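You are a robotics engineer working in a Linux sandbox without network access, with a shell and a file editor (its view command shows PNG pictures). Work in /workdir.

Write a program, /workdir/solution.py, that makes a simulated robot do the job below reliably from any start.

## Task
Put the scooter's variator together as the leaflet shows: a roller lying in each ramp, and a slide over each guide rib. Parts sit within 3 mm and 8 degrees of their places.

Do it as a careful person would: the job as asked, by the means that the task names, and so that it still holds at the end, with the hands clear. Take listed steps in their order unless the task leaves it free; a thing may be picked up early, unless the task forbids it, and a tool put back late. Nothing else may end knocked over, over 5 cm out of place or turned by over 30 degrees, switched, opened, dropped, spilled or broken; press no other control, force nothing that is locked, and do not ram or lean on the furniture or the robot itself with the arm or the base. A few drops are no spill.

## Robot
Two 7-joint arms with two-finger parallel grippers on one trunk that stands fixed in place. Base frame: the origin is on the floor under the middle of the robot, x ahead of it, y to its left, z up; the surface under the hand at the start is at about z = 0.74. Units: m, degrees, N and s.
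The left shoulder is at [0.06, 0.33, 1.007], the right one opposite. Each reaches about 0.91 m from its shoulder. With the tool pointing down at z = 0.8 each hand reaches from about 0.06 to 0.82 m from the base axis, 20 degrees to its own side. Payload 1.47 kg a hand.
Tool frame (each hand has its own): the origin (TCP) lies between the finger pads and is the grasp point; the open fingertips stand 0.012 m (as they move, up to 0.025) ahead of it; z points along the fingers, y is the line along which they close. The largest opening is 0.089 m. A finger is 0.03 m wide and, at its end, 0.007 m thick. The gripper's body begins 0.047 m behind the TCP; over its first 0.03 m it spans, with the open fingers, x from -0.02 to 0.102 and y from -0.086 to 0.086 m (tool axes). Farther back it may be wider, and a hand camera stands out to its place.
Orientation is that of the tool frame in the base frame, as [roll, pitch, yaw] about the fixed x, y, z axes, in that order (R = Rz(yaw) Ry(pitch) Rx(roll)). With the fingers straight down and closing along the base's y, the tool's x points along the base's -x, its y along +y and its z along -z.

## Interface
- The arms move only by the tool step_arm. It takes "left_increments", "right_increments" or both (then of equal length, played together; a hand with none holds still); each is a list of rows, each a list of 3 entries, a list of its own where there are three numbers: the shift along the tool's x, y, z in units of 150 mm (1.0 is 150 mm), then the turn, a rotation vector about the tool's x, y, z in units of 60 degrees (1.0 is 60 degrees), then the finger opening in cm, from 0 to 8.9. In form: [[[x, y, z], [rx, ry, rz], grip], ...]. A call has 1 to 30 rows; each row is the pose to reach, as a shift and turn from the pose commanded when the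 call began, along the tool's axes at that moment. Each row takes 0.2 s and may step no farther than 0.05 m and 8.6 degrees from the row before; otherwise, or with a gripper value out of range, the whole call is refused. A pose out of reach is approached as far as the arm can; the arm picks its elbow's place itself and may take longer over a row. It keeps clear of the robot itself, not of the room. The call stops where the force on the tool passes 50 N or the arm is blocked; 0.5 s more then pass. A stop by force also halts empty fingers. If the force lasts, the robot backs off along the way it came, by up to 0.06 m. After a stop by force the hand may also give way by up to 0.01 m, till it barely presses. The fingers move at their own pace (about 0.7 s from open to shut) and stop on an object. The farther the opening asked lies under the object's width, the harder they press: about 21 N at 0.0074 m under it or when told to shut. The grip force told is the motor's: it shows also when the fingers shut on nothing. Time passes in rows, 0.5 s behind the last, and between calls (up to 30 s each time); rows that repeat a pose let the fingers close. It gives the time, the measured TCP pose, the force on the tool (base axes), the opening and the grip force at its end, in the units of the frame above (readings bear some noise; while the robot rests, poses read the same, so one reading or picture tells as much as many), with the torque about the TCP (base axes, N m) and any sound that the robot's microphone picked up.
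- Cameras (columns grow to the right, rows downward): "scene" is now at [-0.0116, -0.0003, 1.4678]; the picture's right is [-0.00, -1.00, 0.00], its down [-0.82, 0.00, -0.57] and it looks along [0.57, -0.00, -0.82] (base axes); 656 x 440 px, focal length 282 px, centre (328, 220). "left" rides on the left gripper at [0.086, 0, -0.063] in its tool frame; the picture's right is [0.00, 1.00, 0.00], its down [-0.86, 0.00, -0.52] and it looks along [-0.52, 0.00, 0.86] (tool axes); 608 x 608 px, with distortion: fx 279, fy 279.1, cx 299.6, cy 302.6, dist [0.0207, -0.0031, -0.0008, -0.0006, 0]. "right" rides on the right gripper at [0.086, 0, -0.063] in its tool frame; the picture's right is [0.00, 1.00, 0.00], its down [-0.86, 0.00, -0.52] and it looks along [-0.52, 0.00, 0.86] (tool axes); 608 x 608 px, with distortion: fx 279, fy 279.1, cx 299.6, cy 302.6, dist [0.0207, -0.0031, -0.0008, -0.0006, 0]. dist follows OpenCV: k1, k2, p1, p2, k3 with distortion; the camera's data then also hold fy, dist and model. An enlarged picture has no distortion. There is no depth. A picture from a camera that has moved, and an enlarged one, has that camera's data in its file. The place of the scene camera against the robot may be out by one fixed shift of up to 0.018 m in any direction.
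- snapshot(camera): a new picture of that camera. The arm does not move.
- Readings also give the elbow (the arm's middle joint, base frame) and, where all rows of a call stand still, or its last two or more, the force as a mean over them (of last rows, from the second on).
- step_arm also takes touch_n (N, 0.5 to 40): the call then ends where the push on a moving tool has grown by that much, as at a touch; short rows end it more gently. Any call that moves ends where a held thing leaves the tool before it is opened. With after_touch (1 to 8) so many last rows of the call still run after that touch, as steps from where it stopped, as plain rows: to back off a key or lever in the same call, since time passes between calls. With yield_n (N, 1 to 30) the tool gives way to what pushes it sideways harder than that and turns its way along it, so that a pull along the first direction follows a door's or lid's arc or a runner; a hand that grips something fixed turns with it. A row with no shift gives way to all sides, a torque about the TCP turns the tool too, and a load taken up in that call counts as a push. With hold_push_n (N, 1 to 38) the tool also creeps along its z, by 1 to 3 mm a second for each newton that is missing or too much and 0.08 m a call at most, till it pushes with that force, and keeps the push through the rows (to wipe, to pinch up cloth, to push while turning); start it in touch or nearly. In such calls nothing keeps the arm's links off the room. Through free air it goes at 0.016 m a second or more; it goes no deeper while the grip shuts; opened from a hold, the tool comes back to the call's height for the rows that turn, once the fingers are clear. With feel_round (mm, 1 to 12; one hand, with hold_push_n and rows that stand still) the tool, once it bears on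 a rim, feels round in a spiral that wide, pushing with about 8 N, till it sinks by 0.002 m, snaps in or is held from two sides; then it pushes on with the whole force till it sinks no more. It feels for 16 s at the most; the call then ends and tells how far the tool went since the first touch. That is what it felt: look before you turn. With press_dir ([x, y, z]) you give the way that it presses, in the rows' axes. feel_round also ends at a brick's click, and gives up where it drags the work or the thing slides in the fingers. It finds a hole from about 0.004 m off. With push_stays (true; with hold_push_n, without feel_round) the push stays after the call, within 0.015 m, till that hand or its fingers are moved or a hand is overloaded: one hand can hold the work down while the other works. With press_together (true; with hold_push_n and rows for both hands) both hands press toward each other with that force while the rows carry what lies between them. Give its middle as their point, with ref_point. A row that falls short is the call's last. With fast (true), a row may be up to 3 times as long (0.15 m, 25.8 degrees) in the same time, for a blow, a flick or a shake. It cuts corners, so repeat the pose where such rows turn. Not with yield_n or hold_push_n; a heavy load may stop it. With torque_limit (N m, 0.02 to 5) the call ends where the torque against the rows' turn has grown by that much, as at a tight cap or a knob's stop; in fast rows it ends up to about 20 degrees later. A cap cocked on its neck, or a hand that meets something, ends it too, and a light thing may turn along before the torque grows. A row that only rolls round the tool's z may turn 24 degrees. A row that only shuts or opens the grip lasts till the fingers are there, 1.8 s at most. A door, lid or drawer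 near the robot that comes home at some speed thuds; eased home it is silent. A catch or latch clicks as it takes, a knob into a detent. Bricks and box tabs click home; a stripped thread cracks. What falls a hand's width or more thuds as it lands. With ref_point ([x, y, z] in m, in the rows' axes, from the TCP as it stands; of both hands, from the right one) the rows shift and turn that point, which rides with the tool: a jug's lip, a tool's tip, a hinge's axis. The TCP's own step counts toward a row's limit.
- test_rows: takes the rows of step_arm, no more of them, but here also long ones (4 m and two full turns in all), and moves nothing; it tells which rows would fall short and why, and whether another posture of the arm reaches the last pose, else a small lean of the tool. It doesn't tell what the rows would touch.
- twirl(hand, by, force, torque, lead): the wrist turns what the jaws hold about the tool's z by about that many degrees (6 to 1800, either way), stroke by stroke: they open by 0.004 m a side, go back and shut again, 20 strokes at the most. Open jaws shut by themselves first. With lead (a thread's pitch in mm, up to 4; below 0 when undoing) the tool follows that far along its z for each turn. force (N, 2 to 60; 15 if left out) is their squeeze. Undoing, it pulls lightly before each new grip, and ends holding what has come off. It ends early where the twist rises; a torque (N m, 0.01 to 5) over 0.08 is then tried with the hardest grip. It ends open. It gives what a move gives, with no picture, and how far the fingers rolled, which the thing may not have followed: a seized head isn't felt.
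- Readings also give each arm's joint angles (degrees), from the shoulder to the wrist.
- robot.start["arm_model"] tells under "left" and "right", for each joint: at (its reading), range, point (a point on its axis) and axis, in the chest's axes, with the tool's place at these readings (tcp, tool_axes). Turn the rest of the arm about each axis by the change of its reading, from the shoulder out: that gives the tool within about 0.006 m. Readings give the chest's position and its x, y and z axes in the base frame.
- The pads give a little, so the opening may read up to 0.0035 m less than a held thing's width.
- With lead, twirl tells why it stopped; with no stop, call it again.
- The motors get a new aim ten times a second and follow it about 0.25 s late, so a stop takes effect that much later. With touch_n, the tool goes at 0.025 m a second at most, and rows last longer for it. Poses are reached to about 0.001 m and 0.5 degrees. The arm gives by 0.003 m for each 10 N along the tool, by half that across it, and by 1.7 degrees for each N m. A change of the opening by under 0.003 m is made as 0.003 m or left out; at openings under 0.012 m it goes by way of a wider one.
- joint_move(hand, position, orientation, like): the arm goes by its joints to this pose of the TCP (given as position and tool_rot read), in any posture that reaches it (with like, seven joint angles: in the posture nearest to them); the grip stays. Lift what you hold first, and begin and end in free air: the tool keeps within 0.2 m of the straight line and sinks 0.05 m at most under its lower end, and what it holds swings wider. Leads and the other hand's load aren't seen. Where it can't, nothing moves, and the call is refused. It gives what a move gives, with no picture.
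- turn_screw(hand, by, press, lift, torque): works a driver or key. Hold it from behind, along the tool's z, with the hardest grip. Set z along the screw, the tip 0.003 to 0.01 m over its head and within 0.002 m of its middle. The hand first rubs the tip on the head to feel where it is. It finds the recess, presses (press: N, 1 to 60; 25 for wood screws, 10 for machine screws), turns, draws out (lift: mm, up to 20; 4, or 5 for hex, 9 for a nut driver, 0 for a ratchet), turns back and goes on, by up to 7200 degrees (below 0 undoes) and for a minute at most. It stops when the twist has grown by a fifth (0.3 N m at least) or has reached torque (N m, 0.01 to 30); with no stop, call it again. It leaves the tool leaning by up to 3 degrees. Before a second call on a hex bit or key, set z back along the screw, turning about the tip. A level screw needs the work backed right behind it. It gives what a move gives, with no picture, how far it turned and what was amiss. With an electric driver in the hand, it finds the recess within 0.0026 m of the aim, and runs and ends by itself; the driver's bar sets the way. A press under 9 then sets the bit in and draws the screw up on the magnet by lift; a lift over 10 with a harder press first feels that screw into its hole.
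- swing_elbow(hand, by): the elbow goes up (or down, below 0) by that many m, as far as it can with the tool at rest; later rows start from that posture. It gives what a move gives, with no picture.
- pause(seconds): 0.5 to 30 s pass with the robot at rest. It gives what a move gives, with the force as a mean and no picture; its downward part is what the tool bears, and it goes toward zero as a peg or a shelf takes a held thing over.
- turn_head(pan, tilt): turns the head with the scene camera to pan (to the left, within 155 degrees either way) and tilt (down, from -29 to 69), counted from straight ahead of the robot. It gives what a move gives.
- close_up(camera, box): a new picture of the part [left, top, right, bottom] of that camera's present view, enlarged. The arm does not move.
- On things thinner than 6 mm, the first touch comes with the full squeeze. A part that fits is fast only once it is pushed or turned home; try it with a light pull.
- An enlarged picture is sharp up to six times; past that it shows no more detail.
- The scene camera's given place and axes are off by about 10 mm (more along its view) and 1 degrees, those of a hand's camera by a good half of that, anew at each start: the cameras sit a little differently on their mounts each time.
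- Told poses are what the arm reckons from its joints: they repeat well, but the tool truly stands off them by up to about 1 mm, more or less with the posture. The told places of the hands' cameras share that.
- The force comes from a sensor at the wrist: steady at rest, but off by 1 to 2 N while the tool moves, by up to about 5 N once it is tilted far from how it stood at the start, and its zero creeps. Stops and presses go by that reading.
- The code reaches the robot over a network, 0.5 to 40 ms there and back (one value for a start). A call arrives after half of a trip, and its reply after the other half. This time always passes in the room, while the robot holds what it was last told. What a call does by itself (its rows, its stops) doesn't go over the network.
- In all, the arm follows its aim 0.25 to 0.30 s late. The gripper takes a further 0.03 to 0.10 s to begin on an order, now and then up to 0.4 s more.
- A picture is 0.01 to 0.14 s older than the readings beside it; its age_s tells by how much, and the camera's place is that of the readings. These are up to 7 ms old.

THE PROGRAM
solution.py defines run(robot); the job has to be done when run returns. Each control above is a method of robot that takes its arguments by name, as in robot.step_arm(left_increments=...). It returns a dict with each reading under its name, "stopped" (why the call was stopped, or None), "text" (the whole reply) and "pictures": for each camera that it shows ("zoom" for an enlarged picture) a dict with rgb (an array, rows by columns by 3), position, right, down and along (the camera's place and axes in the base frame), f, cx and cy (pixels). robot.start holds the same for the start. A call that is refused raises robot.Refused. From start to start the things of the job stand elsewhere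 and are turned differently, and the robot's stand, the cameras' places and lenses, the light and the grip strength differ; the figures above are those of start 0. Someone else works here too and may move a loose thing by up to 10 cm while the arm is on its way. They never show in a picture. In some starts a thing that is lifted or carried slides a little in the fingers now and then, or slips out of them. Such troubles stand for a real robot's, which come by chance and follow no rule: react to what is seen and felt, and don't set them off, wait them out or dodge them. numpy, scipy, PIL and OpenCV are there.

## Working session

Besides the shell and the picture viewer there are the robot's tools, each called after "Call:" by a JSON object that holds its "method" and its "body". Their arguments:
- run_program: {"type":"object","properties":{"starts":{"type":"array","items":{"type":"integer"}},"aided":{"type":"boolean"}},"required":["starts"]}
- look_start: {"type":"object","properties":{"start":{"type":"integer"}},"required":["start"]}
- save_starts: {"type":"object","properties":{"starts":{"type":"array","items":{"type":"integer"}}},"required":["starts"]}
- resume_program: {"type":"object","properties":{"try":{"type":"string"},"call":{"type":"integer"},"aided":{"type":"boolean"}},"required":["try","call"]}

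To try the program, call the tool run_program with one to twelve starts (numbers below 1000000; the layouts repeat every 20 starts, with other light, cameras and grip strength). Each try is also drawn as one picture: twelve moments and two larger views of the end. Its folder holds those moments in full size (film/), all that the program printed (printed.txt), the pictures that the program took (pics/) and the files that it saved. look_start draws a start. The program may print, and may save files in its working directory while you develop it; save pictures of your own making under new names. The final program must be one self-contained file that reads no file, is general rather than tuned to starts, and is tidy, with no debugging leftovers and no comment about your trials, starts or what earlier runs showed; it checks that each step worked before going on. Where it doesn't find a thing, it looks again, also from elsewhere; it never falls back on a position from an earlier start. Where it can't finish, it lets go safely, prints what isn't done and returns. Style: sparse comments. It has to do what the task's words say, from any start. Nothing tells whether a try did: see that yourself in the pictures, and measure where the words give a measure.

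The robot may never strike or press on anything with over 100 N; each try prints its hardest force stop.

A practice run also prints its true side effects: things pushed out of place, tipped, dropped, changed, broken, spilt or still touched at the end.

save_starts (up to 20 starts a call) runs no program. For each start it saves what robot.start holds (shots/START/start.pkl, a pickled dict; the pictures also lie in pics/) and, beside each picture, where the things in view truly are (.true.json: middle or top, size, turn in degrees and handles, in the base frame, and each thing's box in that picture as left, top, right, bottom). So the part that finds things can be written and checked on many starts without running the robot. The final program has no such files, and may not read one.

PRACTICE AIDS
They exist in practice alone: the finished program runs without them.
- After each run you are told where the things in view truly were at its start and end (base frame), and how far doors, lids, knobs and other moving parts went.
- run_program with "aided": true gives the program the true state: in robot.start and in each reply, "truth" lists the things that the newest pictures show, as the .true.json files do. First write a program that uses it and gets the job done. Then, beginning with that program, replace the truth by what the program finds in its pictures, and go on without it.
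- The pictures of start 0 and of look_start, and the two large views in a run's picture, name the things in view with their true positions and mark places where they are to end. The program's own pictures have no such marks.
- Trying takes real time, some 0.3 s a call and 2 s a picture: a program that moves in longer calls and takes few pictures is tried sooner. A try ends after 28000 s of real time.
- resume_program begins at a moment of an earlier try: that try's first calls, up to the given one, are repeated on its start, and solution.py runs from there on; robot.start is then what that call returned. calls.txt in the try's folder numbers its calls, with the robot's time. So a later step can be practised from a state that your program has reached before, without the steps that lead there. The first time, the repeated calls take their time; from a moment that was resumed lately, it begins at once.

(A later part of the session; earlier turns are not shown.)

```bash
cd /workdir/dev; cat f_task.py
```

```text
class Fitter:
    def __init__(self, robot):
        self.robot = robot
        self.arms = [Arm(robot, "left", 1), Arm(robot, "right", -1)]
        self.scene = Camera(robot, "scene")
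        self.active = self.bench = None

    # Moving

    def travel(self, arm, goal):
        """Bring a hand to a pose; the other arm makes room first."""
        if self.active is not arm:
            self.park()
        self.active = arm
        self.bench.failed.append(goal)
        poses = []
        if not Pose(goal.R, (*goal.p[:2], arm.aim.p[2])).near(arm.aim, 4, 5):
            for lowest_jump in (0, 200, NEVER):
                poses, posture = decide(routes(self.bench, arm, goal, lowest_jump), "get there")
                if posture is None:
                    break
                arm.move(*poses[:2])
                if arm.jump(poses[2], posture):
                    poses = poses[3:]
                    break
        arm.move(*poses, goal)
        self.bench.failed.pop()

    def park(self):
        if self.active:
            self.active.opening = 89
            self.travel(self.active, self.active.parking)
            self.active = None

    def go_look(self, point, arms=None, seen_from=()):
        options = [option for arm in arms or self.arms
                   for option in viewpoints(self.bench, arm, point, norm(point - arm.chain.shoulder) / 100
                                            + (arm is not self.active), seen_from)]
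        arm, tool = decide(options, "look there")
        arm.opening = 89
        self.travel(arm, tool)
        return arm

    # Finding

    def find_housing(self):
        """The housing as the scene camera sees it, found by its red base."""
        grid = np.mgrid[150:1000:3, -700:700:3, 748:749].T[0]
        for pan, tilt in ((0, 54), (25, 50), (-25, 50)):
            self.robot.turn_head(pan=pan, tilt=tilt)
            wide = self.scene.snapshot()
            red = ndimage.binary_opening(wide.marks(is_red(*wide.colours()), grid), np.ones((3, 3)))
            labels, count = ndimage.label(ndimage.binary_closing(red, np.ones((19, 19))))
            areas = [grid[labels == label + 1] for label in range(count)]
            middles = [(area.min(0) + area.max(0)) / 2 for area in areas if len(area) > 500]
            for middle in sorted(middles, key=lambda point: abs(point[1])):
                picture = self.scene.look(middle + 20 * EZ, 105)
                housing = max((locate(picture, HOUSING, middle + dz * EZ, HOUSING.turns, 70, (30, 30, 30, 5, 5, 5), tries=4)
                               for dz in (-25, -5, 15, 35)), key=lambda thing: thing.score)
                if housing.score > 0.55:
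                    return wide, housing.pose
        raise Trouble("the housing is not to be seen")

    def set_bench(self, wide, seen, point, yaw):
        """Stand the housing level at a point, and correct the scene camera to agree with that."""
        self.bench = Bench(Pose(turn(EZ * yaw), point))
        self.scene.correction = wide.told.inverse() @ self.bench.centre @ seen.inverse() @ wide.told
        wide.eye = wide.told @ self.scene.correction
        self.bench.find_fixtures(wide)
        self.bench.map_clutter(wide, self.bench.known())
        self.scene.white = wide.white

    def measure_housing(self, arm):
        """The housing as a hand sees it. As it stands level and is grey, it also trues that camera's lean and colours."""
        centre, eyes = self.bench.centre, []
        for _ in range(3):
            self.go_look(centre(40 * EZ), [arm], eyes)
            picture = arm.look(centre(40 * EZ), 100)
            housing = max((locate(picture, HOUSING, centre(dz * EZ), HOUSING.turns, 50, (20, 20, 20, 5, 5, 5), tries=4)
                           for dz in (-12, 0, 12)), key=lambda thing: thing.score)
            lean = swing(housing.pose.R[:, 2], EZ)
            if housing.score > 0.65 and norm(lean) < 2:
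                pivot = arm.pose(15 * EZ)
                fix = Pose(turn(lean), pivot) @ Pose(None, -pivot)
                arm.set_mount(arm.pose.inverse() @ fix @ picture.eye)
                grey = np.median(picture.sample(picture.project(housing.pose(circle(49, 46, 2)[:, :3]))[None])[0], axis=0)
                arm.camera.white = grey * 170 / grey[1]
                return fix @ housing.pose
            eyes.append(picture.eye.p)
        raise Trouble(f"the {arm.name} hand's camera does not find the housing")

    def prepare(self):
        for arm in self.arms:
            if not arm.jump(arm.parking, arm.chain.solve(arm.parking)):
                arm.move(arm.parking)
        wide, seen = self.find_housing()
        yaw = heading(seen.R[:, 0])
        self.set_bench(wide, seen, wide.at_height(wide.project(seen.p), 740), yaw)
        poses = []
        for arm in self.arms:
            for y in (170, 300, 60):
                self.travel(arm, Pose(hand_axes(30 * arm.side), (380, y * arm.side, self.bench.table + 190)))
                if arm.calibrate():
                    break
            else:
                raise Trouble(f"the {arm.name} hand's camera does not find its fingers")
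            poses.append(self.measure_housing(arm))
        yaw += np.mean([wrap(heading(pose.R[:, 0]) - yaw, 120) for pose in poses])
        self.set_bench(wide, seen, np.mean([pose.p for pose in poses], axis=0), yaw)

    def survey(self):
        """Look over the whole bench with the scene camera."""
        bench = self.bench
        self.park()
        wide = self.scene.snapshot()
        bench.find_fixtures(wide)
        sharp = self.scene.mosaic(bench.centre.p + [(x, y, 0) for x in (-270, 340) for y in (-480, 480)])
        bench.loose = []
        for thing in bench.candidates(sharp):
            if sum(other.shape is thing.shape for other in bench.loose) <= len(bench.free_seats(thing.shape)):
                bench.loose.append(thing)
        bench.map_clutter(wide, bench.known() + bench.loose)

    def scan(self, arm, point):
        """Enter the parts that a hand's camera shows on the bench round a point."""
        for thing in self.bench.candidates(arm.look(point, 150), [arm.fingers()])[::-1]:
            if thing.score > 0.65:
                self.bench.note(thing)

    def scan_housing(self, shape, seen_from):
        """Enter a part that has fallen into the housing."""
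        bench = self.bench
        arm = self.go_look(bench.centre(45 * EZ), seen_from=seen_from)
        if picture := self.refit_housing(arm):
            seen_from.append(picture.eye.p)
            for k in bench.free_seats(shape):
                self.confirm(arm, picture, shape, k)
            for thing in in_housing(picture, shape, bench.known()):
                if thing.score > SURE:
                    bench.note(thing)

    def refit_housing(self, arm, others=()):
        """Measure the housing anew from where the hand is now, as the arm's own error differs from place to place."""
        bench = self.bench
        picture = arm.look(bench.centre(45 * EZ), 62)
        housing = locate(picture, HOUSING, bench.centre.p, [turn(EZ * a) @ bench.centre.R for a in (0, -1, 1)], 5,
                         (3, 3, 3, 0.1, 0.1, 0.5), bench.known()[1:] + [arm.fingers(), *others])
        if housing.score < 0.5 or not housing.pose.near(bench.centre, 5, 2):
            return None
        bench.housing = housing
        return picture

    def confirm(self, arm, picture, shape, k):
        """Whether a picture shows a part home in its seat; the bench is told."""
        bench = self.bench
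        enough = 0.5 if bench.seated.pop((shape, k), None) else SURE
        seat, others = bench.housing.pose @ shape.seats[k], bench.known() + [arm.fingers()]
        fits = [refine([(picture, shape)], Pose(turn(EZ * a) @ seat.R, seat.p), 1.2, (0.15, 0.15, 0.15, 1, 1, 3), others)
                for a in (0, -2.5, 2.5, -5, 5)]
        thing = Thing(shape, *max(fits, key=lambda fit: fit[1]))
        if thing.score * max(0.75, picture.colour_agreement(thing, others)) > enough and thing.sits_at(seat, 1.4):
            bench.note(thing)
        return (shape, k) in bench.seated

    def examine(self, shape, point, reach):
        """Measure a part near a point with a hand's camera, from a second side if need be; gives it if it is loose."""
        bench, eyes = self.bench, []
        for _ in range(2):
            arm = self.go_look(point, seen_from=eyes)
            if norm((point - bench.centre.p)[:2]) < 95:
                self.refit_housing(arm)
            picture = arm.look(point, shape.radius + reach + 8)
            for k, seat in bench.free_seats(shape).items():
                if norm(seat.p - point) < 12 and self.confirm(arm, picture, shape, k):
                    return None
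            others = [thing for thing in bench.obstacles() if thing not in bench.loose or norm(thing.pose.p - point) > 10]
            thing = locate(picture, shape, point, shape.turns, reach, (10, 10, 10, 15, 15, 15), others).levelled()
            if thing.score * picture.colour_agreement(thing, others) > SURE:
                bench.note(thing)
                return thing if thing in bench.loose else None
            eyes.append(picture.eye.p)
            self.scan(arm, point)
            if not bench.lacking(shape):
                break
        bench.refuted.append((shape, point))
        return None

    def check(self, shapes):
        """Look once more at the seated parts of some shapes. A seated slide vouches for the plate, whose notch it fills."""
        bench = self.bench
        if any(shape is SLIDE for shape, _ in bench.seated):
            shapes = [SLIDE]
        arm = self.go_look(bench.centre(45 * EZ))
        picture = self.refit_housing(arm)
        for shape, k in list(bench.seated):
            if shape in shapes and not (picture and self.confirm(arm, picture, shape, k)):
                bench.seated.pop((shape, k), None)
                self.examine(shape, bench.housing.pose(shape.seats[k].p), 8)

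    def search(self, shape):
        """Account for the parts of a shape: from the head, then in the housing and over the bench with the hands."""
        bench, eyes = self.bench, []
        self.survey()
        for guess in [thing for thing in bench.loose if thing.shape is shape and thing.score <= SURE]:
            if bench.lacking(shape) and guess in bench.loose:
                bench.loose.remove(guess)
                self.examine(shape, guess.pose.p, 0.6 * shape.radius)
        for _ in range(2):
            if bench.lacking(shape):
                self.scan_housing(shape, eyes)
        for x, y in ((70, 0), (0, 90), (0, -90), (-150, 0), (90, 230), (90, -230), (-120, 260), (-120, -260), (150, 330),
                     (0, -330)):
            if bench.lacking(shape):
                point = bench.centre.p + (x, y, 10)
                with suppress(Trouble):
                    self.scan(self.go_look(point), point)

    def next_part(self, shape):
        bench = self.bench
        hand = (self.active or self.arms[0]).chain.shoulder

        def doubt(thing):
            troubles = sum(norm(tool.p - thing.pose.p) < 40 for tool in bench.failed)
            in_the_way = norm((thing.pose.p - bench.centre.p)[:2]) < 50
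            return not in_the_way, 2 * troubles + 20 * max(0, 0.72 - thing.score) + norm(thing.pose.p - hand) / 400

        guess = min((thing for thing in bench.loose if thing.shape is shape), key=doubt, default=None)
        if guess is None:
            raise Trouble(f"a {shape.name} is not to be found")
        bench.loose.remove(guess)
        return self.examine(shape, guess.pose.p, 0.6 * shape.radius)

    # Handling

    def handle(self, part):
        """Bring a part a step nearer to its seat. A hand's pose counts as failed till it has served."""
        planner = Planner(self.bench, part.shape, part)
        self.bench.failed.append(part.pose)
        plan = decide(planner.nudges(self.arms, self.active) + planner.picks(self.arms, self.active)
                      + planner.drags(self.arms), f"take a {part.shape.name}")
        self.bench.failed[-1] = plan.tool
        if isinstance(plan, Drag):
            self.drag(part, *plan)
        elif isinstance(plan, Nudge):
            self.nudge(part, *plan)
        else:
            self.pick(part, *plan)
            self.put(plan.arm)

    def close_in(self, part, arm, tool, opening):
        """Come close over a part and measure it once more; gives the pose of the hand that suits it now."""
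        arm.opening = opening
        self.travel(arm, tool.shifted(35 * approach(tool)))
        picture = arm.look(part.pose.p, part.shape.radius + 10)
        others = self.bench.obstacles(part) + [arm.fingers()]
        again = locate(picture, part.shape, part.pose.p, [part.pose.R], 4, (0.5, 0.5, 0.3, 0.1, 0.1, 2), others)
        if again.score < 0.45 or not again.pose.near(part.pose, 4.5, 8):
            raise Trouble(f"a {part.shape.name} is no longer where it was")
        tool, part.pose = again.pose @ part.pose.inverse() @ tool, again.pose
        arm.move(tool.shifted(22 * approach(tool)))
        return tool

    def drag(self, part, arm, tool, stroke, shift):
        tool = self.close_in(part, arm, tool, 30)
        arm.set_opening(0)
        if 0.5 < arm.feel(tool.shifted(-3 * EZ), 3) < 5:
            arm.rub(arm.aim.shifted(stroke), 4)
        arm.move(arm.aim.shifted(25 * EZ), stride=5)
        self.bench.loose.remove(part)
        self.examine(part.shape, part.pose.p + shift, 12)

    def nudge(self, part, arm, tool, side):
        """One finger presses a wedged roller's raised end in; a light pinch then lets it sink between the walls."""
        for opening, aside, depth, pinch in ((70, 29.5, 3, ()), (21, 1.7, 0, (11, 15.5))):
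            pose = tool.shifted((fingertip(14) - fingertip(opening)) * tool.R[:, 2] - aside * side)
            arm.opening = opening
            self.travel(arm, pose.shifted(35 * EZ))
            arm.feel(pose.shifted(-depth * EZ), 5)
            for gap in pinch:
                arm.set_opening(gap)
            arm.move(pose.shifted(35 * EZ), stride=6)
        self.bench.loose.remove(part)
        self.examine(ROLLER, part.pose.p, 8)

    def pick(self, part, arm, tool, held, opening, grip):
        bench, shape = self.bench, part.shape
        tool = self.close_in(part, arm, tool, opening)
        if arm.feel(tool, 5) > 1.5:
            arm.move(tool.shifted(35 * approach(tool)), stride=10)
            raise Trouble(f"the fingers met something beside a {shape.name}")
        arm.set_opening(grip.width - 8)
        if not -4 < arm.gap - grip.width < 1.5:
            arm.set_opening(opening)
            arm.move(tool.shifted(35 * approach(tool)), stride=10)
            raise Trouble(f"the fingers missed a {shape.name}")
        bench.failed.pop()
        bench.loose.remove(part)
        arm.held, arm.grip = Thing(shape, held), grip
        body = part.pose(shape.edges[:, :3])
        shifts = [0 * EZ] + [size * way for size in (4, 9, 15) for way in AROUND[::2]]
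        shift = max(shifts, key=lambda by: min(2, *(bench.room(body + by + z * EZ).min() for z in (8, 16))))
        arm.move(tool.shifted(shift + 3 * EZ), tool.shifted(shift + 25 * EZ), stride=6)

    def inspect(self, arm):
        """Measure how the part lies in the fingers; gives it, unless it is not seen well."""
        shape = arm.held.shape
        if not arm.holds():
            raise Trouble(f"a {shape.name} slipped out of the fingers")
        picture = arm.look(arm.pose(arm.held.pose.p), shape.radius + 10)
        guess, axes, others = arm.pose @ arm.held.pose, arm.pose.R, [arm.fingers()]
        stiff = 5 if shape is PLATE else 0.1
        spread = (2, 1, 2, stiff, 15, stiff)
        roller_by_ends = shape is ROLLER and arm.grip.seats
        if roller_by_ends:
            guess = along_fingers(picture, guess, axes[:, 1])
        thing = Thing(shape, *refine([(picture, shape)], guess, 2, spread, others, axes))
        if thing.score < 0.72 and not roller_by_ends:
            turns = [turn(axes[:, 1] * a) @ guess.R for a in (0, -10, 10, -20, 20, -35, 35)]
            turns += [guess.R @ turn(EZ * a) for a in (-5, 5, -10, 10) if shape is PLATE]
            slipped = locate(picture, shape, guess.p, turns, 8, spread, others, axes=axes)
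            thing = max(thing, slipped, key=lambda fit: fit.score)
        if thing.score < 0.5:
            return None
        arm.held = Thing(shape, arm.pose.inverse() @ thing.pose)
        return thing

    def put(self, arm, chances=4):
        """Carry the part to its seat, or to the mat where the grip does not suit, and let go of it there."""
        shape = arm.held.shape
        sure = self.inspect(arm)
        for _ in range(16):
            planner = Planner(self.bench, shape)
            ways = [way for way in planner.ways_down(arm.held.pose.R, arm.grip) if chances > 0 or not way.seat]
            plan = decide(planner.puts(arm, arm.grip, arm.held.pose, ways, arm.aim, arm.joints), f"put a {shape.name} down")
            if not plan.hover.near(arm.aim, 3, 3):
                self.travel(arm, plan.hover)
            elif plan.seat and not sure:
                chances -= 1
            else:
                arm.move(plan.hover)
                self.bench.spots = self.bench.spots[norm((self.bench.spots - plan.tool(arm.held.pose.p))[:, :2]) > 40]
                if arm.feel(plan.tool, 10 if plan.seat else 4) < plan.leeway:
                    self.release(arm, plan)
                    if shape is SLIDE and chances <= 0:
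                        self.check([PLATE])
                    return
                chances -= 1
                self.bench.failed += [plan.hover] * (chances < 3)
                arm.move(plan.hover, stride=6)
            sure = self.inspect(arm)
            if plan.seat and sure:
                sure = self.refit_housing(arm, [sure])
        raise Trouble(f"a {shape.name} does not go down")

    def release(self, arm, plan):
        shape, point = arm.held.shape, plan.seat.p if plan.seat else arm.aim(arm.held.pose.p)
        arm.set_opening(arm.grip.width + SLACK)
        arm.held = None
        arm.move(arm.aim.shifted(16 * EZ), stride=5)
        arm.move(arm.aim.shifted(24 * EZ))
        for k, seat in self.bench.free_seats(shape).items():
            if norm(seat.p - point) < 1 and self.confirm(arm, arm.look(point, shape.radius + 10), shape, k):
                return
        self.examine(shape, point, 8 if plan.seat else 14)

    def recover(self):
        """After a trouble, finish with what is still held, or let the empty fingers go free."""
        arm = self.active
        if arm and arm.held:
            arm.set_opening(arm.opening)
            if arm.holds():
                return self.put(arm, chances=1)
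            arm.held = None
            arm.move(arm.aim.shifted(40 * EZ), stride=10)

    def fit(self, *shapes):
        """Put in all parts of some shapes, in their order, and look them over at the end."""
        free_seats = self.bench.free_seats
        troubles, troubled = 0, False
        for _ in range(40):
            try:
                self.recover()
                shape = next(filter(free_seats, shapes), None)
                if not shape:
                    self.check(shapes)
                    if not any(map(free_seats, shapes)):
                        return
                    continue
                if troubled or self.bench.lacking(shape):
                    self.search(shape)
                troubled = False
                if free_seats(shape) and (part := self.next_part(shape)):
                    self.handle(part)
            except Trouble as trouble:
                troubles, troubled = troubles + 1, True
                if troubles > 14:
                    raise
                print(f"Trying again, as {trouble}.")
        raise Trouble("too many attempts have failed")

    def assemble(self):
        self.prepare()
        self.fit(SLEEVE, ROLLER)
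        self.fit(PLATE, SLIDE)

    def withdraw(self):
        """Lower what is still held till it touches, let go, and take the hand away."""
        arm = self.active
        if arm and arm.held:
            arm.feel(Pose(arm.aim.R, (*arm.aim.p[:2], self.bench.table + 20)), 4)
            arm.set_opening(arm.grip.width + 6)
            arm.held = None
            arm.move(arm.aim.shifted(60 * EZ), stride=10)
        self.park()

    def missing(self):
        return ", ".join(f"{len(self.bench.free_seats(shape) if self.bench else shape.seats)} x {shape.name}"
                         for shape in ORDER if not self.bench or self.bench.free_seats(shape))


def run(robot):
    fitter = Fitter(robot)
    try:
        fitter.assemble()
    except (Trouble, robot.Refused) as trouble:
        print(f"Not done, as {trouble}. Not in place: {fitter.missing()}.")
    try:
        fitter.withdraw()
    except (Trouble, robot.Refused) as trouble:
        print(f"The hand is not clear, as {trouble}.")
```

```bash
cd /workdir/dev; cat e_plan.py
```

```text
class Bench:
    """What stands where on the bench."""
    CELL = 6

    def __init__(self, housing):
        self.centre = housing
        self.table = housing.p[2]
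        self.housing = Thing(HOUSING, housing)
        self.fixtures, self.loose, self.seated = [], [], {}
        self.failed, self.refuted = [], []
        self.overview, self.explained = None, []
        self.corner = housing.p - vec(330, 720, 0)
        self.clutter = np.full((1, 1, 1), 999.0)
        self.spots = np.zeros((0, 3))

    def known(self):
        parts = [Thing(shape, self.housing.pose @ pose) for (shape, _), pose in self.seated.items()]
        return [self.housing] + parts + self.fixtures

    def obstacles(self, without=None):
        return self.known() + [thing for thing in self.loose if thing.score > SURE and thing is not without]

    def free_seats(self, shape):
        return {k: self.housing.pose @ seat for k, seat in enumerate(shape.seats) if (shape, k) not in self.seated}

    def lacking(self, shape):
        return sum(thing.shape is shape and thing.score > SURE for thing in self.loose) < len(self.free_seats(shape))

    def wanted(self):
        return [shape for shape in (ROLLER, SLIDE, PLATE, SLEEVE) if self.free_seats(shape)]

    def candidates(self, picture, others=()):
        """The wanted parts that a picture shows in the job's area; less sure where a close look has found none."""
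        things = [thing for thing in on_bench(picture, self.wanted(), self.table, [*self.known(), *others])
                  if norm(thing.pose.p - self.centre.p) < 480]
        for thing in things:
            thing.score -= 0.05 * sum(shape is thing.shape and norm(point - thing.pose.p) < 20 for shape, point in self.refuted)
        return sorted(things, key=lambda thing: -thing.score)

    def note(self, thing):
        """Enter a part that was seen, as seated or as loose."""
        shape, body = thing.shape, thing.pose(thing.shape.edges[:, :3])
        self.loose = [other for other in self.loose if other.distance(body).min() > -3.5
                      and (other.shape is not shape or norm(other.pose.p - thing.pose.p) > shape.radius)]
        seats = [k for k, seat in enumerate(shape.seats) if thing.sits_at(self.housing.pose @ seat, 2.2)]
        if seats:
            self.seated[shape, seats[0]] = self.housing.pose.inverse() @ thing.pose
        else:
            self.loose.append(thing)
            if self.to_clutter(body).min() < 8:
                self.map_clutter(self.overview, self.explained + [thing])
        self.loose = [other for other in self.loose if other.shape in self.wanted()]

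    def to_clutter(self, points):
        return ndimage.map_coordinates(self.clutter, ((points - self.corner) / self.CELL).T, order=1, mode="nearest")

    def room(self, points, without=None):
        """The distance from each point to the nearest thing that stands on the table."""
        room = self.to_clutter(points)
        for thing in self.obstacles(without):
            near = norm(points - thing.pose.p) < thing.shape.radius + 85
            if near.any():
                room[near] = np.minimum(room[near], thing.distance(points[near]))
        return room

    def clearance(self, balls, pose=Pose(), without=None):
        points = pose(balls[:, :3])
        return (np.minimum(self.room(points, without), points[:, 2] - self.table) - balls[:, 3]).min()

    def admits(self, arm, q):
        balls = arm.chain.balls(q)
        return self.clearance(balls) > 0 and balls[0, 0] > 130

    def blame(self, pose):
        return 5 * sum(pose.near(other, 7, 20) for other in self.failed)

    def find_fixtures(self, picture):
        """Find the leaflet, the base and the boards. The leaflet's paper sets the picture's white."""
        middle = self.centre.p
        leaflet = max((locate(picture, LEAFLET, middle + (150, y, 2), LEAFLET.turns, 100, (20, 20, 0.5, 0.3, 2, 5), tries=4)
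                       for y in (-120, 0, 120)), key=lambda thing: thing.score)
        paper = picture.project(leaflet.pose(np.mgrid[20:280:10, -190:190:10, :1].T[0]))
        picture.white = np.percentile(picture.sample(paper), 70, axis=(0, 1))
        level = (0.1, 0.05, 0.05, 5)
        base = locate(picture, BASE, middle, spun([0 * EZ], 3, 180), 3, (0.3, 0.3) + level, [self.housing], 2)
        self.fixtures = [Thing(Leaflet(4), leaflet.pose), Thing(BASE, Pose(base.pose.R, middle))]
        grid = middle + np.mgrid[-280:280:4, -520:520:4, :1].T[0]
        wood = picture.marks(is_wood(*picture.colours()), grid + 9 * EZ)
        labels, count = ndimage.label(ndimage.binary_opening(wood, np.ones((7, 7))))
        for area in (grid[labels == label + 1] for label in range(count)):
            if len(area) > 750:
                board = max((locate(picture, shape, area.mean(0), spun([0 * EZ], 3), 40, (9, 9) + level, tries=4)
                             for shape in BOARDS), key=lambda thing: thing.score)
                self.fixtures += [board] * bool(board.score > 0.5)

    def map_clutter(self, picture, explained):
        """Whatever is neither mat nor explained counts as standing as high as the picture allows; the back as a wall."""
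        self.overview, self.explained = picture, explained
        mat = is_mat(*picture.colours())
        strange = ~mat & ~picture.covered(explained, self.table, 9)
        strange = ndimage.binary_opening(strange, np.ones((3, 3)))
        grid = self.corner + self.CELL * np.moveaxis(np.indices((125, 240, 45), np.float32), 0, -1)
        on_mat = picture.marks(ndimage.binary_erosion(mat, iterations=2), grid[:, :, 0])
        blocked = np.logical_and.accumulate(picture.marks(strange, grid), axis=2)
        blocked &= np.logical_or.accumulate(on_mat, axis=0)[..., None]
        blocked |= grid[..., 0] > self.centre.p[0] + 315
        self.clutter = self.CELL * (ndimage.distance_transform_edt(~blocked) - 0.5)
        inland = np.cumsum(on_mat, axis=0) > 70 / self.CELL
        self.spots = grid[::3, ::3, 0][(on_mat & inland)[::3, ::3]]

    def free_spots(self, arm, without=None):
        """Roomy places on the mat within an arm's reach, each with a cost."""
        spots = self.spots[between(norm((self.spots - arm.chain.shoulder)[:, :2]), 320, 650) < 0]
        costs = sum((enough / np.clip(self.room(spots + z * EZ, without), 1, 1.4 * enough)) ** 2
                    for z, enough in ((5, 50), (160, 100))).tolist()
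        chosen = []
        for cost, spot in sorted(zip(costs, spots), key=lambda pair: pair[0]):
            if cost < 8 and len(chosen) < 10 and all(norm(spot - other) > 65 for _, other in chosen):
                chosen.append((cost - min(costs), spot))
        return chosen


# An option is a generator that yields its costs one by one and returns its plan.
def best_of(options):
    heap, paid = [(0.0, k, option) for k, option in enumerate(options)], 0.0
    while heap:
        cost, k, option = heapq.heappop(heap)
        if cost > paid:
            yield cost - paid
            paid = cost
        try:
            cost += next(option)
        except StopIteration as end:
            return end.value
        if cost < NEVER:
            heapq.heappush(heap, (cost, k, option))
    yield NEVER


def decide(options, what):
    search = best_of(options)
    try:
        while next(search) < NEVER:
            pass
    except StopIteration as end:
        return end.value
    raise Trouble(f"found no way to {what}")


def lean_cost(up):
    """The cost of the hand's lean, from the upward direction in the tool's axes."""
    x, y, z = up.T
    tilt = np.degrees(np.arctan2(x, -z))
    cost = np.interp(tilt, (-33, 0, 45, 64), (1.4, 0, 1.2, 3.5)) + 8 * y ** 2
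    return np.where((between(tilt, -33, 64) < 0) & (abs(y) < 0.55), cost, NEVER)


def tightness(clearance, least):
    return max(0.0, 12 * (least / clearance) ** 2 - 0.4) if clearance > least else NEVER


def approach(pose):
    """The most upward direction along the faces of the fingers."""
    return unit(EZ - pose.R[2, 1] * pose.R[:, 1])


Way = namedtuple("Way", "cost R seat")
Pick = namedtuple("Pick", "arm tool held opening grip")
Put = namedtuple("Put", "tool hover seat leeway")
Drag = namedtuple("Drag", "arm tool stroke shift")
Nudge = namedtuple("Nudge", "arm tool side")
Route = namedtuple("Route", "poses posture")


class Planner:
    """Chooses how to take one part and where to let go of it: at its seat, or on the mat for a better grip."""
    REGRIP, DRAG = 14, 28

    def __init__(self, bench, shape, part=None):
        self.bench, self.shape, self.part = bench, shape, part
        body = np.vstack([0.8 * shape.edges[:, :3], shape.edges[:, :3]])
        self.seats = [seat for seat in bench.free_seats(shape).values()
                      if all(other.distance(seat(body) + z * EZ).min() > 0
                             for other in bench.loose if other is not part for z in (0, 10))]
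        self.to_seats = [Way(0, seat.R @ same, seat) for seat in self.seats for same in shape.symmetries]
        self.to_mat = [Way(self.REGRIP * (1 + quarters), turn(swing(up, EZ)), None) for up, quarters in shape.rests]
        self.spots = lru_cache(lambda arm: bench.free_spots(arm, part))

    def ways_down(self, R, grip):
        """The turns in which a part that has the turn R in the hand can be put down; on the mat it may still lean."""
        leans = [(abs(angle) / 6, turn(grip.axis * angle)) for angle in (0, -15, 15)]
        ways = [Way(way.cost + cost, way.R @ lean, None) for way in self.to_mat for cost, lean in leans]
        ways += self.to_seats * (grip.seats and self.shape is not ROLLER)
        costs = lean_cost(np.array([way.R[2] for way in ways]) @ R.T)
        ways = [Way(way.cost + cost, way.R, way.seat) for way, cost in zip(ways, costs) if cost < NEVER]
        return ways + [Way(0, None, seat) for seat in self.seats] * (grip.seats and self.shape is ROLLER)

    def reach(self, arm, tool, start):
        q = arm.chain.posture(tool)
        yield NEVER if q is None else abs(q[6] - start[6]) / 300 + max(0, 25 - arm.chain.spare(q)) / 8
        yield NEVER if arm.chain.posture(tool.shifted(60 * EZ)) is None or not self.bench.admits(arm, q) else 0
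        return q

    def puts(self, arm, grip, held, ways, origin, start):
        shape, bench = self.shape, self.bench
        balls = np.r_[hand_balls(grip.width), hand_balls(grip.width + SLACK)]

        def at(cost, tool, rise, seat, leeway):
            hover, way_there = tool.shifted(rise), norm((tool.p - origin.p)[:2])
            yield cost + (max(0, way_there + 25 - norm((bench.centre.p - origin.p)[:2])) / 100 if seat else way_there / 400)
            yield bench.blame(hover) + 0.3 * (arm.held is not None and not hover.near(origin, 5, 8))
            yield tightness(bench.clearance(balls, tool), 0.3 if seat else 0.8)
            yield from self.reach(arm, tool, start)
            return Put(tool, hover, seat, leeway)

        def in_ramp(seat, hand):
            out, up, _ = hand(held.p)
            lift = max(0, 0.7 * max(out, 0) - up)
            yield (out - 1.5) ** 2 / 3 + 0.4 * max(0, up - 4.5) ** 2 if -1.6 < out < 6 else NEVER
            return (yield from at(0, (seat @ hand).shifted(lift * EZ), 23 * EZ, seat, 2))

        def by(way):
            yield way.cost
            if way.R is None:
                return (yield from best_of(in_ramp(way.seat, hand) for hand in shape.hands))
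            tool = Pose(way.R) @ held.inverse()
            tips = tool(balls[balls[:, 3] == 0, :3])[:, 2].min()
            if way.seat:
                height = bench.housing.pose.local(way.seat.p)[2]
                drop = max(0, shape.lowest_tip - height - tips)
                cost = drop / 4 if drop < min(22, shape.leeway) else NEVER
                rise = max(8, shape.hover - height - drop) * EZ + shape.slant * way.seat.R[:, 0]
                return (yield from at(cost, tool.shifted(way.seat.p + drop * EZ), rise, way.seat, max(2, shape.leeway - drop)))
            height = -(shape.edges[:, :3] @ way.R[2]).min()
            drop = max(0, 2.5 - height - tips)
            yield drop * (1 + drop / 4)
            return (yield from best_of(at(cost, Pose(R, (*spot[:2], bench.table + height + drop)) @ tool, 25 * EZ, None, 4)
                                       for cost, spot in self.spots(arm) for R in ROUND[:24]))

        return map(by, ways)

    def picks(self, arms, active):
        part, shape, bench = self.part, self.shape, self.bench

        def with_offset(arm, grip, pose, R, aside, bite, ways, q):
            patch, tip = grip.patch @ R, fingertip(grip.width)
            origin = vec(patch[:, 0].mean() + aside, 0, patch[:, 2].min() + bite + 1 - tip)
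            x, _, z = (patch - origin).T
            depth = np.minimum(14 - abs(x), tip - 1 - z).max()
            yield (aside / 10) ** 2 + 0.25 * (shape.bite - depth) ** 2 if depth > 2.7 else NEVER
            held = Pose(R, R @ origin).inverse()
            tool = pose @ held.inverse()
            yield bench.blame(tool)
            shut = bench.clearance(hand_balls(grip.width), tool, part)
            yield tightness(shut, 0.8)
            clearance, opening = max((min(5, shut, bench.clearance(hand_balls(opening), tool)), opening)
                                     for opening in grip.width + vec(5, 8, 12))
            yield tightness(clearance, 0.8) - tightness(shut, 0.8)
            yield from best_of(self.puts(arm, grip, held, ways, tool, q))
            return Pick(arm, tool, held, opening, grip)

        def with_turn(arm, grip, pose, R):
            yield lean_cost(pose.R[2] @ R) + (arm is not active)
            ways = self.ways_down(R.T, grip)
            least = min((way.cost for way in ways), default=NEVER)
            yield least - self.REGRIP * (not grip.seats)
            q = yield from self.reach(arm, pose @ Pose(R, -25 * R[:, 2]), arm.joints)
            ways = [Way(way.cost - least, way.R, way.seat) for way in ways]
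            return (yield from best_of(with_offset(arm, grip, pose, R, aside, shape.bite + more, ways, q)
                                       for aside in range(-12, 13, 3) for more in (3, 0, -1.2, -2.4, -3.6)))

        def leans(grip):
            """A part is taken as it lies; a small one may also be squared or tipped by the closing fingers."""
            axis = part.pose.R @ grip.axis
            square = swing(axis, axis * (1, 1, 0))
            yield 0, 0 * EZ
            if shape in (ROLLER, SLIDE):
                yield norm(square) / 10 if 4 < norm(square) < 42 else NEVER, square
                yield from ((20, angle * unit(np.cross(axis, EZ))) for angle in (-12, 12) if grip.seats)

        def with_grip(grip, cost, lean):
            yield self.REGRIP * (not grip.seats) + cost
            pose, R = Pose(turn(lean) @ part.pose.R, part.pose.p), turn(swing(EY, grip.axis))
            return (yield from best_of(with_turn(arm, grip, pose, R @ turn(EY * a)) for arm in arms for a in range(0, 360, 15)))

        return [with_grip(grip, *lean) for grip in shape.grips for lean in leans(grip)]

    def drags(self, arms):
        """Options for drawing a hemmed-in part into the open under the shut fingertips; a lying cylinder rolls."""
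        part, bench = self.part, self.bench
        body, axis = part.pose(self.shape.edges[:, :3]), part.pose.R[:, 2]
        top = vec(*part.pose.p[:2], body[:, 2].max())
        _, quarters = max(self.shape.rests, key=lambda rest: part.pose.R[2] @ rest[0])
        across = unit(np.cross(axis, EZ)) * (self.shape.symmetries is ROUND and abs(axis[2]) < 0.4)

        def with_hand(shift, arm, R, aside):
            tool = Pose(R, top + aside * R[:, 0] + fingertip(0) * EZ)
            rolled = across * (across @ shift)
            x, y, _ = abs(tool.local(top - rolled))
            yield abs(aside) / 9 + bench.blame(tool) if x < 11 and y < 6 else NEVER
            yield tightness(min(bench.clearance(hand_balls(0), tool.shifted(by), part)
                                for by in np.linspace(0, shift + rolled, 6)), 0.8)
            yield from self.reach(arm, tool, arm.joints)
            return Drag(arm, tool, shift + rolled, shift)

        def by(shift):
            before, after = bench.room(top + [0 * shift, shift], part)
            yield self.DRAG + self.REGRIP * quarters + 150 / np.clip(after, 5, 35) + before / 2 - (after - before) / 10
            yield 5 * max(0, 1 - min(bench.room(body + 2 * EZ + by, part).min() for by in np.linspace(shift / 4, shift, 6)))
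            return (yield from best_of(with_hand(shift, arm, hand_axes(yaw), aside)
                                       for arm in arms for yaw in range(0, 360, 15) for aside in (-9, -4, 0, 4, 9)))

        return [by(size * way) for size in (5, 12, 20, 30) for way in AROUND]

    def nudges(self, arms, active):
        """Options for righting a roller that is wedged aslant between the walls of a ramp."""
        def with_hand(seat, arm, tool):
            out, up, along = self.part.pose.R[:, 2] @ seat.R
            yield 0 if norm(self.part.pose.p - seat.p) < 9 and abs(out) < 0.45 and abs(up) < 0.92 else NEVER
            yield self.bench.blame(tool) + (arm is not active) + abs(15 - angle_between(tool.R[:, 2], -EZ))
            yield from self.reach(arm, tool, arm.joints)
            return Nudge(arm, tool, np.sign(up * along) * seat.R[:, 2])

        return [with_hand(seat, arm, seat @ hand) for seat in self.seats for arm in arms for hand in self.shape.hands]


def viewpoints(bench, arm, point, extra, seen_from=()):
    """Options for poses from which an arm's camera looks at a point."""
    def option(yaw, tilt, distance):
        R = hand_axes(yaw, tilt)
        tool = Pose(R, point - R @ MOUNT(distance * EZ))
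        eye = tool(MOUNT.p)
        yield extra + abs(tilt - 5) / 30 + (distance - 210) / 60 + 3 * sum(norm(eye - other) < 130 for other in seen_from)
        q = arm.chain.posture(tool)
        yield NEVER if q is None else abs(q[6] - arm.joints[6]) / 200 + max(0, 30 - arm.chain.spare(q)) / 10
        around = point + circle(12, 5, 8)[:, :3]
        yield 6 * np.any([thing.hides(around, eye) for thing in bench.known()], axis=0).mean() + bench.blame(tool)
        yield 0 if bench.clearance(hand_balls(89), tool) > 22 and bench.admits(arm, q) else NEVER
        return arm, tool

    return [option(yaw, tilt, distance)
            for yaw in range(0, 360, 20) for tilt in (-20, 0, 15, 30, 50) for distance in (210, 250, 300)]


def routes(bench, arm, goal, lowest_jump):
    """Options for going up, across and down to a pose: along straight lines, or across by the joints."""
    chain, balls = arm.chain, hand_balls(round(max(arm.opening, arm.gap)))
    if arm.held:
        points = arm.held.pose(arm.held.shape.edges[::3, :3])
        balls = np.r_[balls, np.c_[points, np.zeros(len(points))]]

    def raised(pose, height):
        lowest = (pose(balls[:, :3])[:, 2] - balls[:, 3]).min()
        return pose.shifted(EZ * max(0, bench.table + height - lowest))

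    def drawn_in(pose, by):
        out = (pose.p - chain.shoulder) * (1, 1, 0)
        return pose.shifted(-unit(out) * np.clip(norm(out) - 340, 0, by))

    def steps(poses, stride):
        return [pose for a, b in zip(poses, poses[1:]) for pose in arm.line(a, b, stride)]

    def strain(postures):
        if chain.spare(postures) < min(3, chain.spare(arm.joints) - 1):
            return NEVER
        last = postures[-1]
        return (abs(last[2]) / 25 + max(0, 15 - chain.spare(last)) / 3
                + 30 * (not all(bench.admits(arm, q) for q in postures[::-2])))

    def straight(height, way):
        yield height / 60 + way
        start, end = raised(arm.aim, height), raised(goal, height)
        inner = [drawn_in(pose, 170) for pose in (start, end)]
        upright = [Pose(turn(swing(pose.R[:, 2], -EZ)) @ pose.R, pose.p) for pose in inner]
        via = ([], [Pose(end.R, start.p)], [Pose(start.R, end.p)], inner, upright)[way]
        poses = [start] + [raised(pose, height) for pose in via] + [end]
        yield 3 * tightness(min(bench.clearance(balls, pose) for pose in steps(poses, 8)), 2.5)
        yield strain(chain.follow(arm.joints, steps([arm.aim] + poses + [goal], 20)))
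        return Route(poses, None)

    def by_joints(height, inward):
        yield height / 100 + inward / 50 + (5 if arm.held else 1)
        start, end = (raised(pose, height) for pose in (arm.aim, goal))
        first, last = drawn_in(start, inward), drawn_in(end, inward)
        q = chain.posture(last)
        yield NEVER if q is None else 0
        yield 10 * any(bench.clearance(balls, pose) < 2 for pose in steps([start, first], 15) + steps([last, end], 15))
        up = chain.follow(arm.joints, steps([arm.aim, start, first], 20))
        across = np.linspace(up[-1], q, int(abs(q - up[-1]).max() / 4) + 15)
        yield strain(np.r_[up, across, chain.follow(q, steps([last, end, goal], 20))])
        poses = [chain.forward(q)[0] for q in across]
        yield NEVER if min(pose.p[2] for pose in poses) < min(first.p[2], last.p[2]) - 40 else 0
        yield tightness(min(bench.clearance(balls, pose) for pose in poses), 8)
        return Route([start, first, last, end], q)

    return ([straight(height, way) for height in (40, 62, 85, 130, 200) for way in range(5)]
            + [by_joints(height, inward) for height in (100, 150, 220, 300) if height >= lowest_jump
               for inward in (0, 80, 200)])
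```

```bash
cd /workdir/dev; for f in L.py y1.py y6.py y7.py x_debug.py; do echo "## $f"; cat $f; done
```

```text
## L.py
import json, glob, os, sys, pickle
D=os.path.dirname(os.path.abspath(__file__))
for _f in 'a_base b_shapes c_vision d_arm e_plan f_task'.split(): exec(compile(open(f'{D}/{_f}.py').read(),_f+'.py','exec'))
np.set_printoptions(suppress=True, precision=1, linewidth=200)
def pic(path, corr=None, white=(190,175,155)):
    path=path[:-4] if path.endswith('.png') else path
    d=json.load(open(path+'.json')); d['rgb']=cv2.imread(path+'.png')[...,::-1]
    return Picture(d, corr or Pose(), vec(*white))
def draw(p, things, others=(), s=1):
    im=cv2.resize(np.clip(p.rgb[...,::-1],0,255).astype('u1'),None,fx=s,fy=s,interpolation=cv2.INTER_CUBIC)
    for t in things:
        for u,v in np.clip((p.project(t.edges_from(p.eye.p,[o for o in others if o is not t])[:,:3])+.5)*s-.5,-99,9999): cv2.circle(im,(int(u*16),int(v*16)),22,(255,0,255),-1,cv2.LINE_AA,4)
    return im
def mont(ims, cols, size, out='/tmp/m.png'):
    ims=[cv2.resize(i,(size,size*i.shape[0]//i.shape[1]),interpolation=cv2.INTER_AREA) for i in ims]
    ims+= [0*ims[0]]*(-len(ims)%cols)
    cv2.imwrite(out,np.vstack([np.hstack(ims[i:i+cols]) for i in range(0,len(ims),cols)]))
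## y1.py
from L import *
import re,time
def cases(run,kind='roller',w='w14'):
    n=int(run.split('start')[1]); st=pickle.load(open(f'../shots/{n}/start.pkl','rb'))
    told={}
    for a in ('left','right'):
        P=Pose(Rotation.from_euler('xyz',st[a+'_tool_rot'],degrees=True).as_matrix(),1000*np.array(st[a+'_position']))
        f=glob.glob(f'../runs/{run}/pics/000_{a}.png')
        told[a]=P.inverse()@(pic(f[0]).told if f else Picture(st['pictures'][a],Pose(),1).told)
    corr={}; out=[]; held=None; cur=None
    for l in open(f'../runs/{run}/log.txt'):
        V=[vec(*m.replace(',',' ').split()) for m in re.findall(r'\[([-\d. ,e]+)\]',l)]
        if 'calibrate True' in l: corr['right' if corr else 'left']=Pose(turn(V[1]),V[0])
        if 'plan take' in l: cur=('left' if ' left ' in l else 'right') if kind in l and w in l else None; held=None
        if 'inspect held' in l and cur:
            k=int(l[1:].split()[0]); out.append((run,k,cur,told[cur],corr[cur],V[0] if held is None else held,V[0])); held=V[0]
    return out
def getpic(run,k,corr):
    calls=[int(l.split()[0]) for l in open(f'../runs/{run}/calls.txt') if 'close_up' in l]
    fs=sorted(glob.glob(f'../runs/{run}/pics/*zoom.png')); assert len(fs)==len(calls),(len(fs),len(calls))
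    return pic(fs[calls.index(k)],corr)
RUNS=sorted(os.path.basename(r) for r in glob.glob('../runs/02[56]_*'))
def fit(p,tool,model,held,gate=0.72):
    guess=tool@Pose(turn(EX*90),held); others=[Thing(Fingers(14),tool)]; spread=(2,1,2,.1,15,.1)
    t=Thing(model,*refine([(p,model)],guess,2,spread,others,tool.R))
    if t.score<gate:
        t=max(t,locate(p,model,guess.p,[guess.R],8,spread,others,axes=tool.R),key=lambda f:f.score)
    return t
def variant(n):
    return type('R',(Roller,),dict(barrels=Roller.barrels*n))()
if __name__=='__main__':
    models={n:variant(n) for n in (1,3,5,8)}; res=[]
    for run in RUNS[int(sys.argv[1])::2]:
        for c in cases(run):
            _,k,arm,told,corr,before,after=c; p=getpic(run,k,corr); tool=p.told@told.inverse()
            r={}
            for n,m in models.items():
                ts=[fit(p,tool,m,before+d*vec(.7,0,.7)) for d in (0,-3,3,-6,6)]
                r[n]=[(tool.local(t.pose.p),t.score) for t in ts]
            res.append((run,k,before,after,r))
    pickle.dump(res,open(f'/tmp/y1_{sys.argv[1]}.pkl','wb'))
## y6.py
from y1 import *
ref={(r[0],r[1]):max(r[4][5],key=lambda x:x[1])[0] for i in (0,1) for r in pickle.load(open(f'/tmp/y1_{i}.pkl','rb'))}
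u=vec(.7,0,.7); v=vec(-.7,0,.7); models={n:variant(n) for n in (1,4)}; R={}; G=[]; ims=[]
for run in RUNS:
    W=[vec(*x.split()) for x in re.findall(r'white\[(.*?)\]',open(f'../runs/{run}/log.txt').read())]
    for c in cases(run):
        _,k,arm,told,corr,before,after=c; p=getpic(run,k,corr); p.white=W[arm=='right']; tool=p.told@told.inverse(); others=[Thing(Fingers(14),tool)]
        for di,d in enumerate((before-ref[run,k],vec(0,0,-5),vec(5,0,0))):
            g=along_fingers(p,tool@Pose(turn(EX*90),ref[run,k]+d),tool.R[:,1]); G.append((tool.local(g.p)-ref[run,k])@u)
            for n,m in models.items():
              for reach in (1.2,2):
                t=Thing(m,*refine([(p,m)],g,reach,(2,1,2,.1,15,.1),others,tool.R)); e=tool.local(t.pose.p)-ref[run,k]
                R.setdefault((n,reach,di),[]).append((abs(e@u),abs(e@v),t.score))
                if (n,reach,di)==(4,1.2,0) and (abs(e@u)>.6 or abs(e@v)>2.5 or t.score<.6): ims.append(draw(p,[t],others)); print(run,k,e,round(t.score,2))
print(np.percentile(G,[0,1,50,99,100]))
for k,r in sorted(R.items()):
    r=np.array(r); print(k,(r[:,0]>1).sum(),np.percentile(r[:,1],[50,90,97]),np.percentile(r[:,2],[0,1,5,50]).round(2).tolist())
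mont(ims[:15],5,280)
## y7.py
from y1 import *
u=vec(.7,0,.7); v=vec(-.7,0,.7); models={n:variant(n) for n in (1,2,4)}; R={}
for run in RUNS:
    txt=open(f'../runs/{run}/log.txt').read(); W=[vec(*x.split()) for x in re.findall(r'white\[(.*?)\]',txt)]
    for c in cases(run):
        _,k,arm,told,corr,before,after=c
        if before is not after: continue
        p=getpic(run,k,corr); p.white=W[arm=='right']; tool=p.told@told.inverse(); others=[Thing(Fingers(14),tool)]
        s,d=max(re.findall(rf'\[{k} c\d+\] +inspect s([\d.]+) c... d \[(.*?)\]',txt)); plan=after-vec(*d.split())@tool.R
        g=along_fingers(p,tool@Pose(turn(EX*90),plan),tool.R[:,1])
        for n,m in models.items():
            t=Thing(m,*refine([(p,m)],g,2,(2,1,2,.1,15,.1),others,tool.R)); e=tool.local(t.pose.p)-plan
            R.setdefault(n,[]).append((e@u,e@v,t.score,(tool.local(g.p)-tool.local(t.pose.p))@u))
for n,r in R.items(): print(n,len(r),np.percentile(r,[0,5,25,50,75,95,100],axis=0).T.round(2).tolist())
## x_debug.py


# ---- development hooks ----
import pickle, time, traceback, os
np.set_printoptions(suppress=True, precision=1, linewidth=200)
_T0 = time.process_time(); _F = None; _N = [0, 0]; _LOG = None
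def log(*a):
    global _LOG
    _LOG = _LOG or open('log.txt', 'w', buffering=1)
    print(f'[{_N[0]} c{time.process_time()-_T0:.0f}]', *a, file=_LOG)
def ps(P):
    u = P.R[2]; return f'{P.p} yaw{heading(P.R[:,1])-90:.0f} tilt{np.degrees(np.arctan2(u[0],-u[2])):.0f} roll{np.degrees(np.arcsin(u[1])):.0f}'
def nm(s): return type(s).__name__
def ts(t): return 'None' if t is None else f'{nm(t.shape)} {t.pose.p} up{t.pose.R[2].round(2).tolist()} yaw{heading(t.pose.R[:,0]):.0f} s{t.score:.2f}'
class _Spy:
    def __init__(s, r): s.r = r; s.start = r.start; s.Refused = r.Refused
    def __getattr__(s, k):
        def f(**a):
            try: o = getattr(s.r, k)(**a)
            except s.Refused as e: log('  REFUSED', k, e); raise
            _N[0] += 1; s.last = o
            if o.get('stopped'): log('  STOP', o['stopped'][:150])
            for key in o:
                if 'sound' in key or 'heard' in key: log('  SOUND', o[key])
            return o
        return f
_locate, _refine = locate, refine
def _show(who, picture, t, others, point, R):
    im = np.clip(picture.rgb[..., ::-1], 0, 255).astype('u1').copy()
    for u, v in np.clip(picture.project(t.edges_from(picture.eye.p, others)[:, :3]), -99, 999): cv2.circle(im, (int(u*16), int(v*16)), 22, (255, 0, 255), -1, cv2.LINE_AA, 4)
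    cv2.imwrite(f'f{_N[0]:03d}_{who[:4]}.jpg', im)
    col = f'c{picture.colour_agreement(t, others):.1f}' if t.shape in ORDER else ''
    log('   ', who[:7], ts(t) if who == 'examine' else f's{t.score:.2f}', col, 'd', t.pose.p - point, turn_of(t.pose.R @ R.T) if who != 'examine' else '')
def locate(picture, shape, point, turns, reach, spread, others=(), *a, **k):
    t = _locate(picture, shape, point, turns, reach, spread, others, *a, **k)
    who = traceback.extract_stack()[-2].name
    if who in ('refit_housing', 'examine', 'close_in', 'inspect'): _show(who, picture, t, others, point, turns[0])
    return t
def refine(views, pose, reach, spread, others=(), axes=np.eye(3)):
    o = _refine(views, pose, reach, spread, others, axes)
    st = [f.name for f in traceback.extract_stack()[-3:-1] if f.name[0] != '<']
    if st[-1] == 'inspect' or st[-1] == 'confirm' and abs(wrap(heading(pose.R[:, 0]) - heading(_F.bench.housing.pose.R[:, 0]), 30)) < 1:
        _show(st[-1], views[0][0], Thing(views[0][1], *o), others, pose.p, pose.R)
    return o
def _wrap(cls, name, fmt):
    g = getattr(cls, name)
    def f(s, *a, **k):
        o = g(s, *a, **k); m = fmt(s, o, *a)
        if m: log(name, m)
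        return o
    setattr(cls, name, f)
_decide = decide
def decide(options, what):
    t = time.process_time(); search = best_of(options); c = 0
    try:
        while c < NEVER: c += next(search)
    except StopIteration as end:
        o = end.value
        d = (f'{o.arm.name} {ps(o.tool)} w{o.grip.width} open{o.opening} clr{_F.bench.clearance(hand_balls(o.opening), o.tool):.1f}' if isinstance(o, Pick) else
             f'{ps(o.tool)} seat{o.seat is not None} clr{_F.bench.clearance(hand_balls(_F.active.grip.width+SLACK), o.tool):.1f}' if isinstance(o, Put) else
             f'NUDGE {o.arm.name} {ps(o.tool)} {o.side}' if isinstance(o, Nudge) else
             f'DRAG {o.arm.name} {ps(o.tool)} {o.stroke} {o.shift}' if isinstance(o, Drag) else
             f'{o[0].name} {ps(o[1])}' if what == 'look there' else f'{len(o[0])} z{o[0][0].p[2]:.0f} {o[1] if o[1] is None else o[1].round()}')
        if what != 'get there' or c > 5: log('  plan', what, f'cost{c:.1f} {time.process_time()-t:.1f}s', d)
        return o
    log('  NO PLAN', what, f'{time.process_time()-t:.1f}s')
    raise Trouble(f"found no way to {what}")
def _rel(s, o, t):
    P = s.housing.pose.inverse() @ t.pose
    if norm(P.p[:2]) < 60: return f'{nm(t.shape)} r{norm(P.p[:2]):.2f} a{heading(P.p):.1f} z{P.p[2]:.2f} zaxis{heading(P.R[:,2]):.1f}/{angle_between(P.R[:,2],EZ):.1f} yaw{heading(P.R[:,0]):.1f} ' + ('LOOSE' if t in s.loose else 'SEATED')
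_wrap(Bench, 'note', _rel)
_wrap(Arm, 'feel', lambda s, o, P, f: f'left{o:.1f} err{s.pose.p-P.p} F{s.robot.last[s.name+"_wrist_force"]} q{s.joints.round()}')
_wrap(Arm, 'set_opening', lambda s, o, a: f'{a} gap{s.gap:.1f} F{s.robot.last[s.name+"_wrist_force"]} sq{s.robot.last[s.name+"_finger_force"]}')
_wrap(Arm, 'calibrate', lambda s, o: f'{o} {s.camera.correction.p} {turn_of(s.camera.correction.R)}')
_wrap(Fitter, 'measure_housing', lambda s, o, a: f'{o.p} {heading(o.R[:,0]):.1f} white{a.camera.white} {s.scene.white}')
_wrap(Fitter, 'survey', lambda s, o: '\n   '.join([''] + [ts(t) for t in s.bench.fixtures + s.bench.loose]))
_wrap(Fitter, 'scan', lambda s, o, *a: '; '.join(f'{nm(t.shape)} {t.pose.p.round()} {t.score:.2f}' for t in s.bench.loose))
_wrap(Fitter, 'inspect', lambda s, o, a: f'held {a.held.pose.p}')
_wrap(Fitter, 'scan_housing', lambda s, o, *a: f'seated {len(s.bench.seated)}')
def _dump(s, o):
    b = s.bench; f = lambda t: (nm(t.shape) + (str(BOARDS.index(t.shape)) if t.shape in BOARDS else ''), t.pose.R, t.pose.p, t.score)
    if not os.path.exists('bench.pkl'): pickle.dump(dict(h=f(b.housing), fx=[f(t) for t in b.fixtures], loose=[f(t) for t in b.loose], clutter=b.clutter.astype('f2'), spots=b.spots), open('bench.pkl', 'wb'))
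_wrap(Fitter, 'survey', _dump)
_init = Fitter.__init__
def _init2(s, r):
    global _F
    _F = s; _init(s, r)
Fitter.__init__ = _init2
_tinit = Trouble.__init__
Trouble.__init__ = lambda s, m: (_tinit(s, m), log('TROUBLE', m, *((_F.active.joints, ps(_F.active.pose), '') if _F.active and ('stopped' in m or 'get there' in m or 'short' in m) else ())))[0]
_run = run
_print = print
_TR = []
def print(*a, **k):
    if a and str(a[0]).startswith('Trying again'): _TR.append('slip' if 'left the tool' in a[0] else a[0][17:60])
    else: _print(*a, **k)
def run(robot):
    try: _run(_Spy(robot))
    except Exception: log(traceback.format_exc()); print(traceback.format_exc().splitlines()[-1])
    print('calls', _N[0], 'cpu', round(time.process_time()-_T0), 'seated', _F.bench and len(_F.bench.seated), {t: _TR.count(t) for t in _TR})
```

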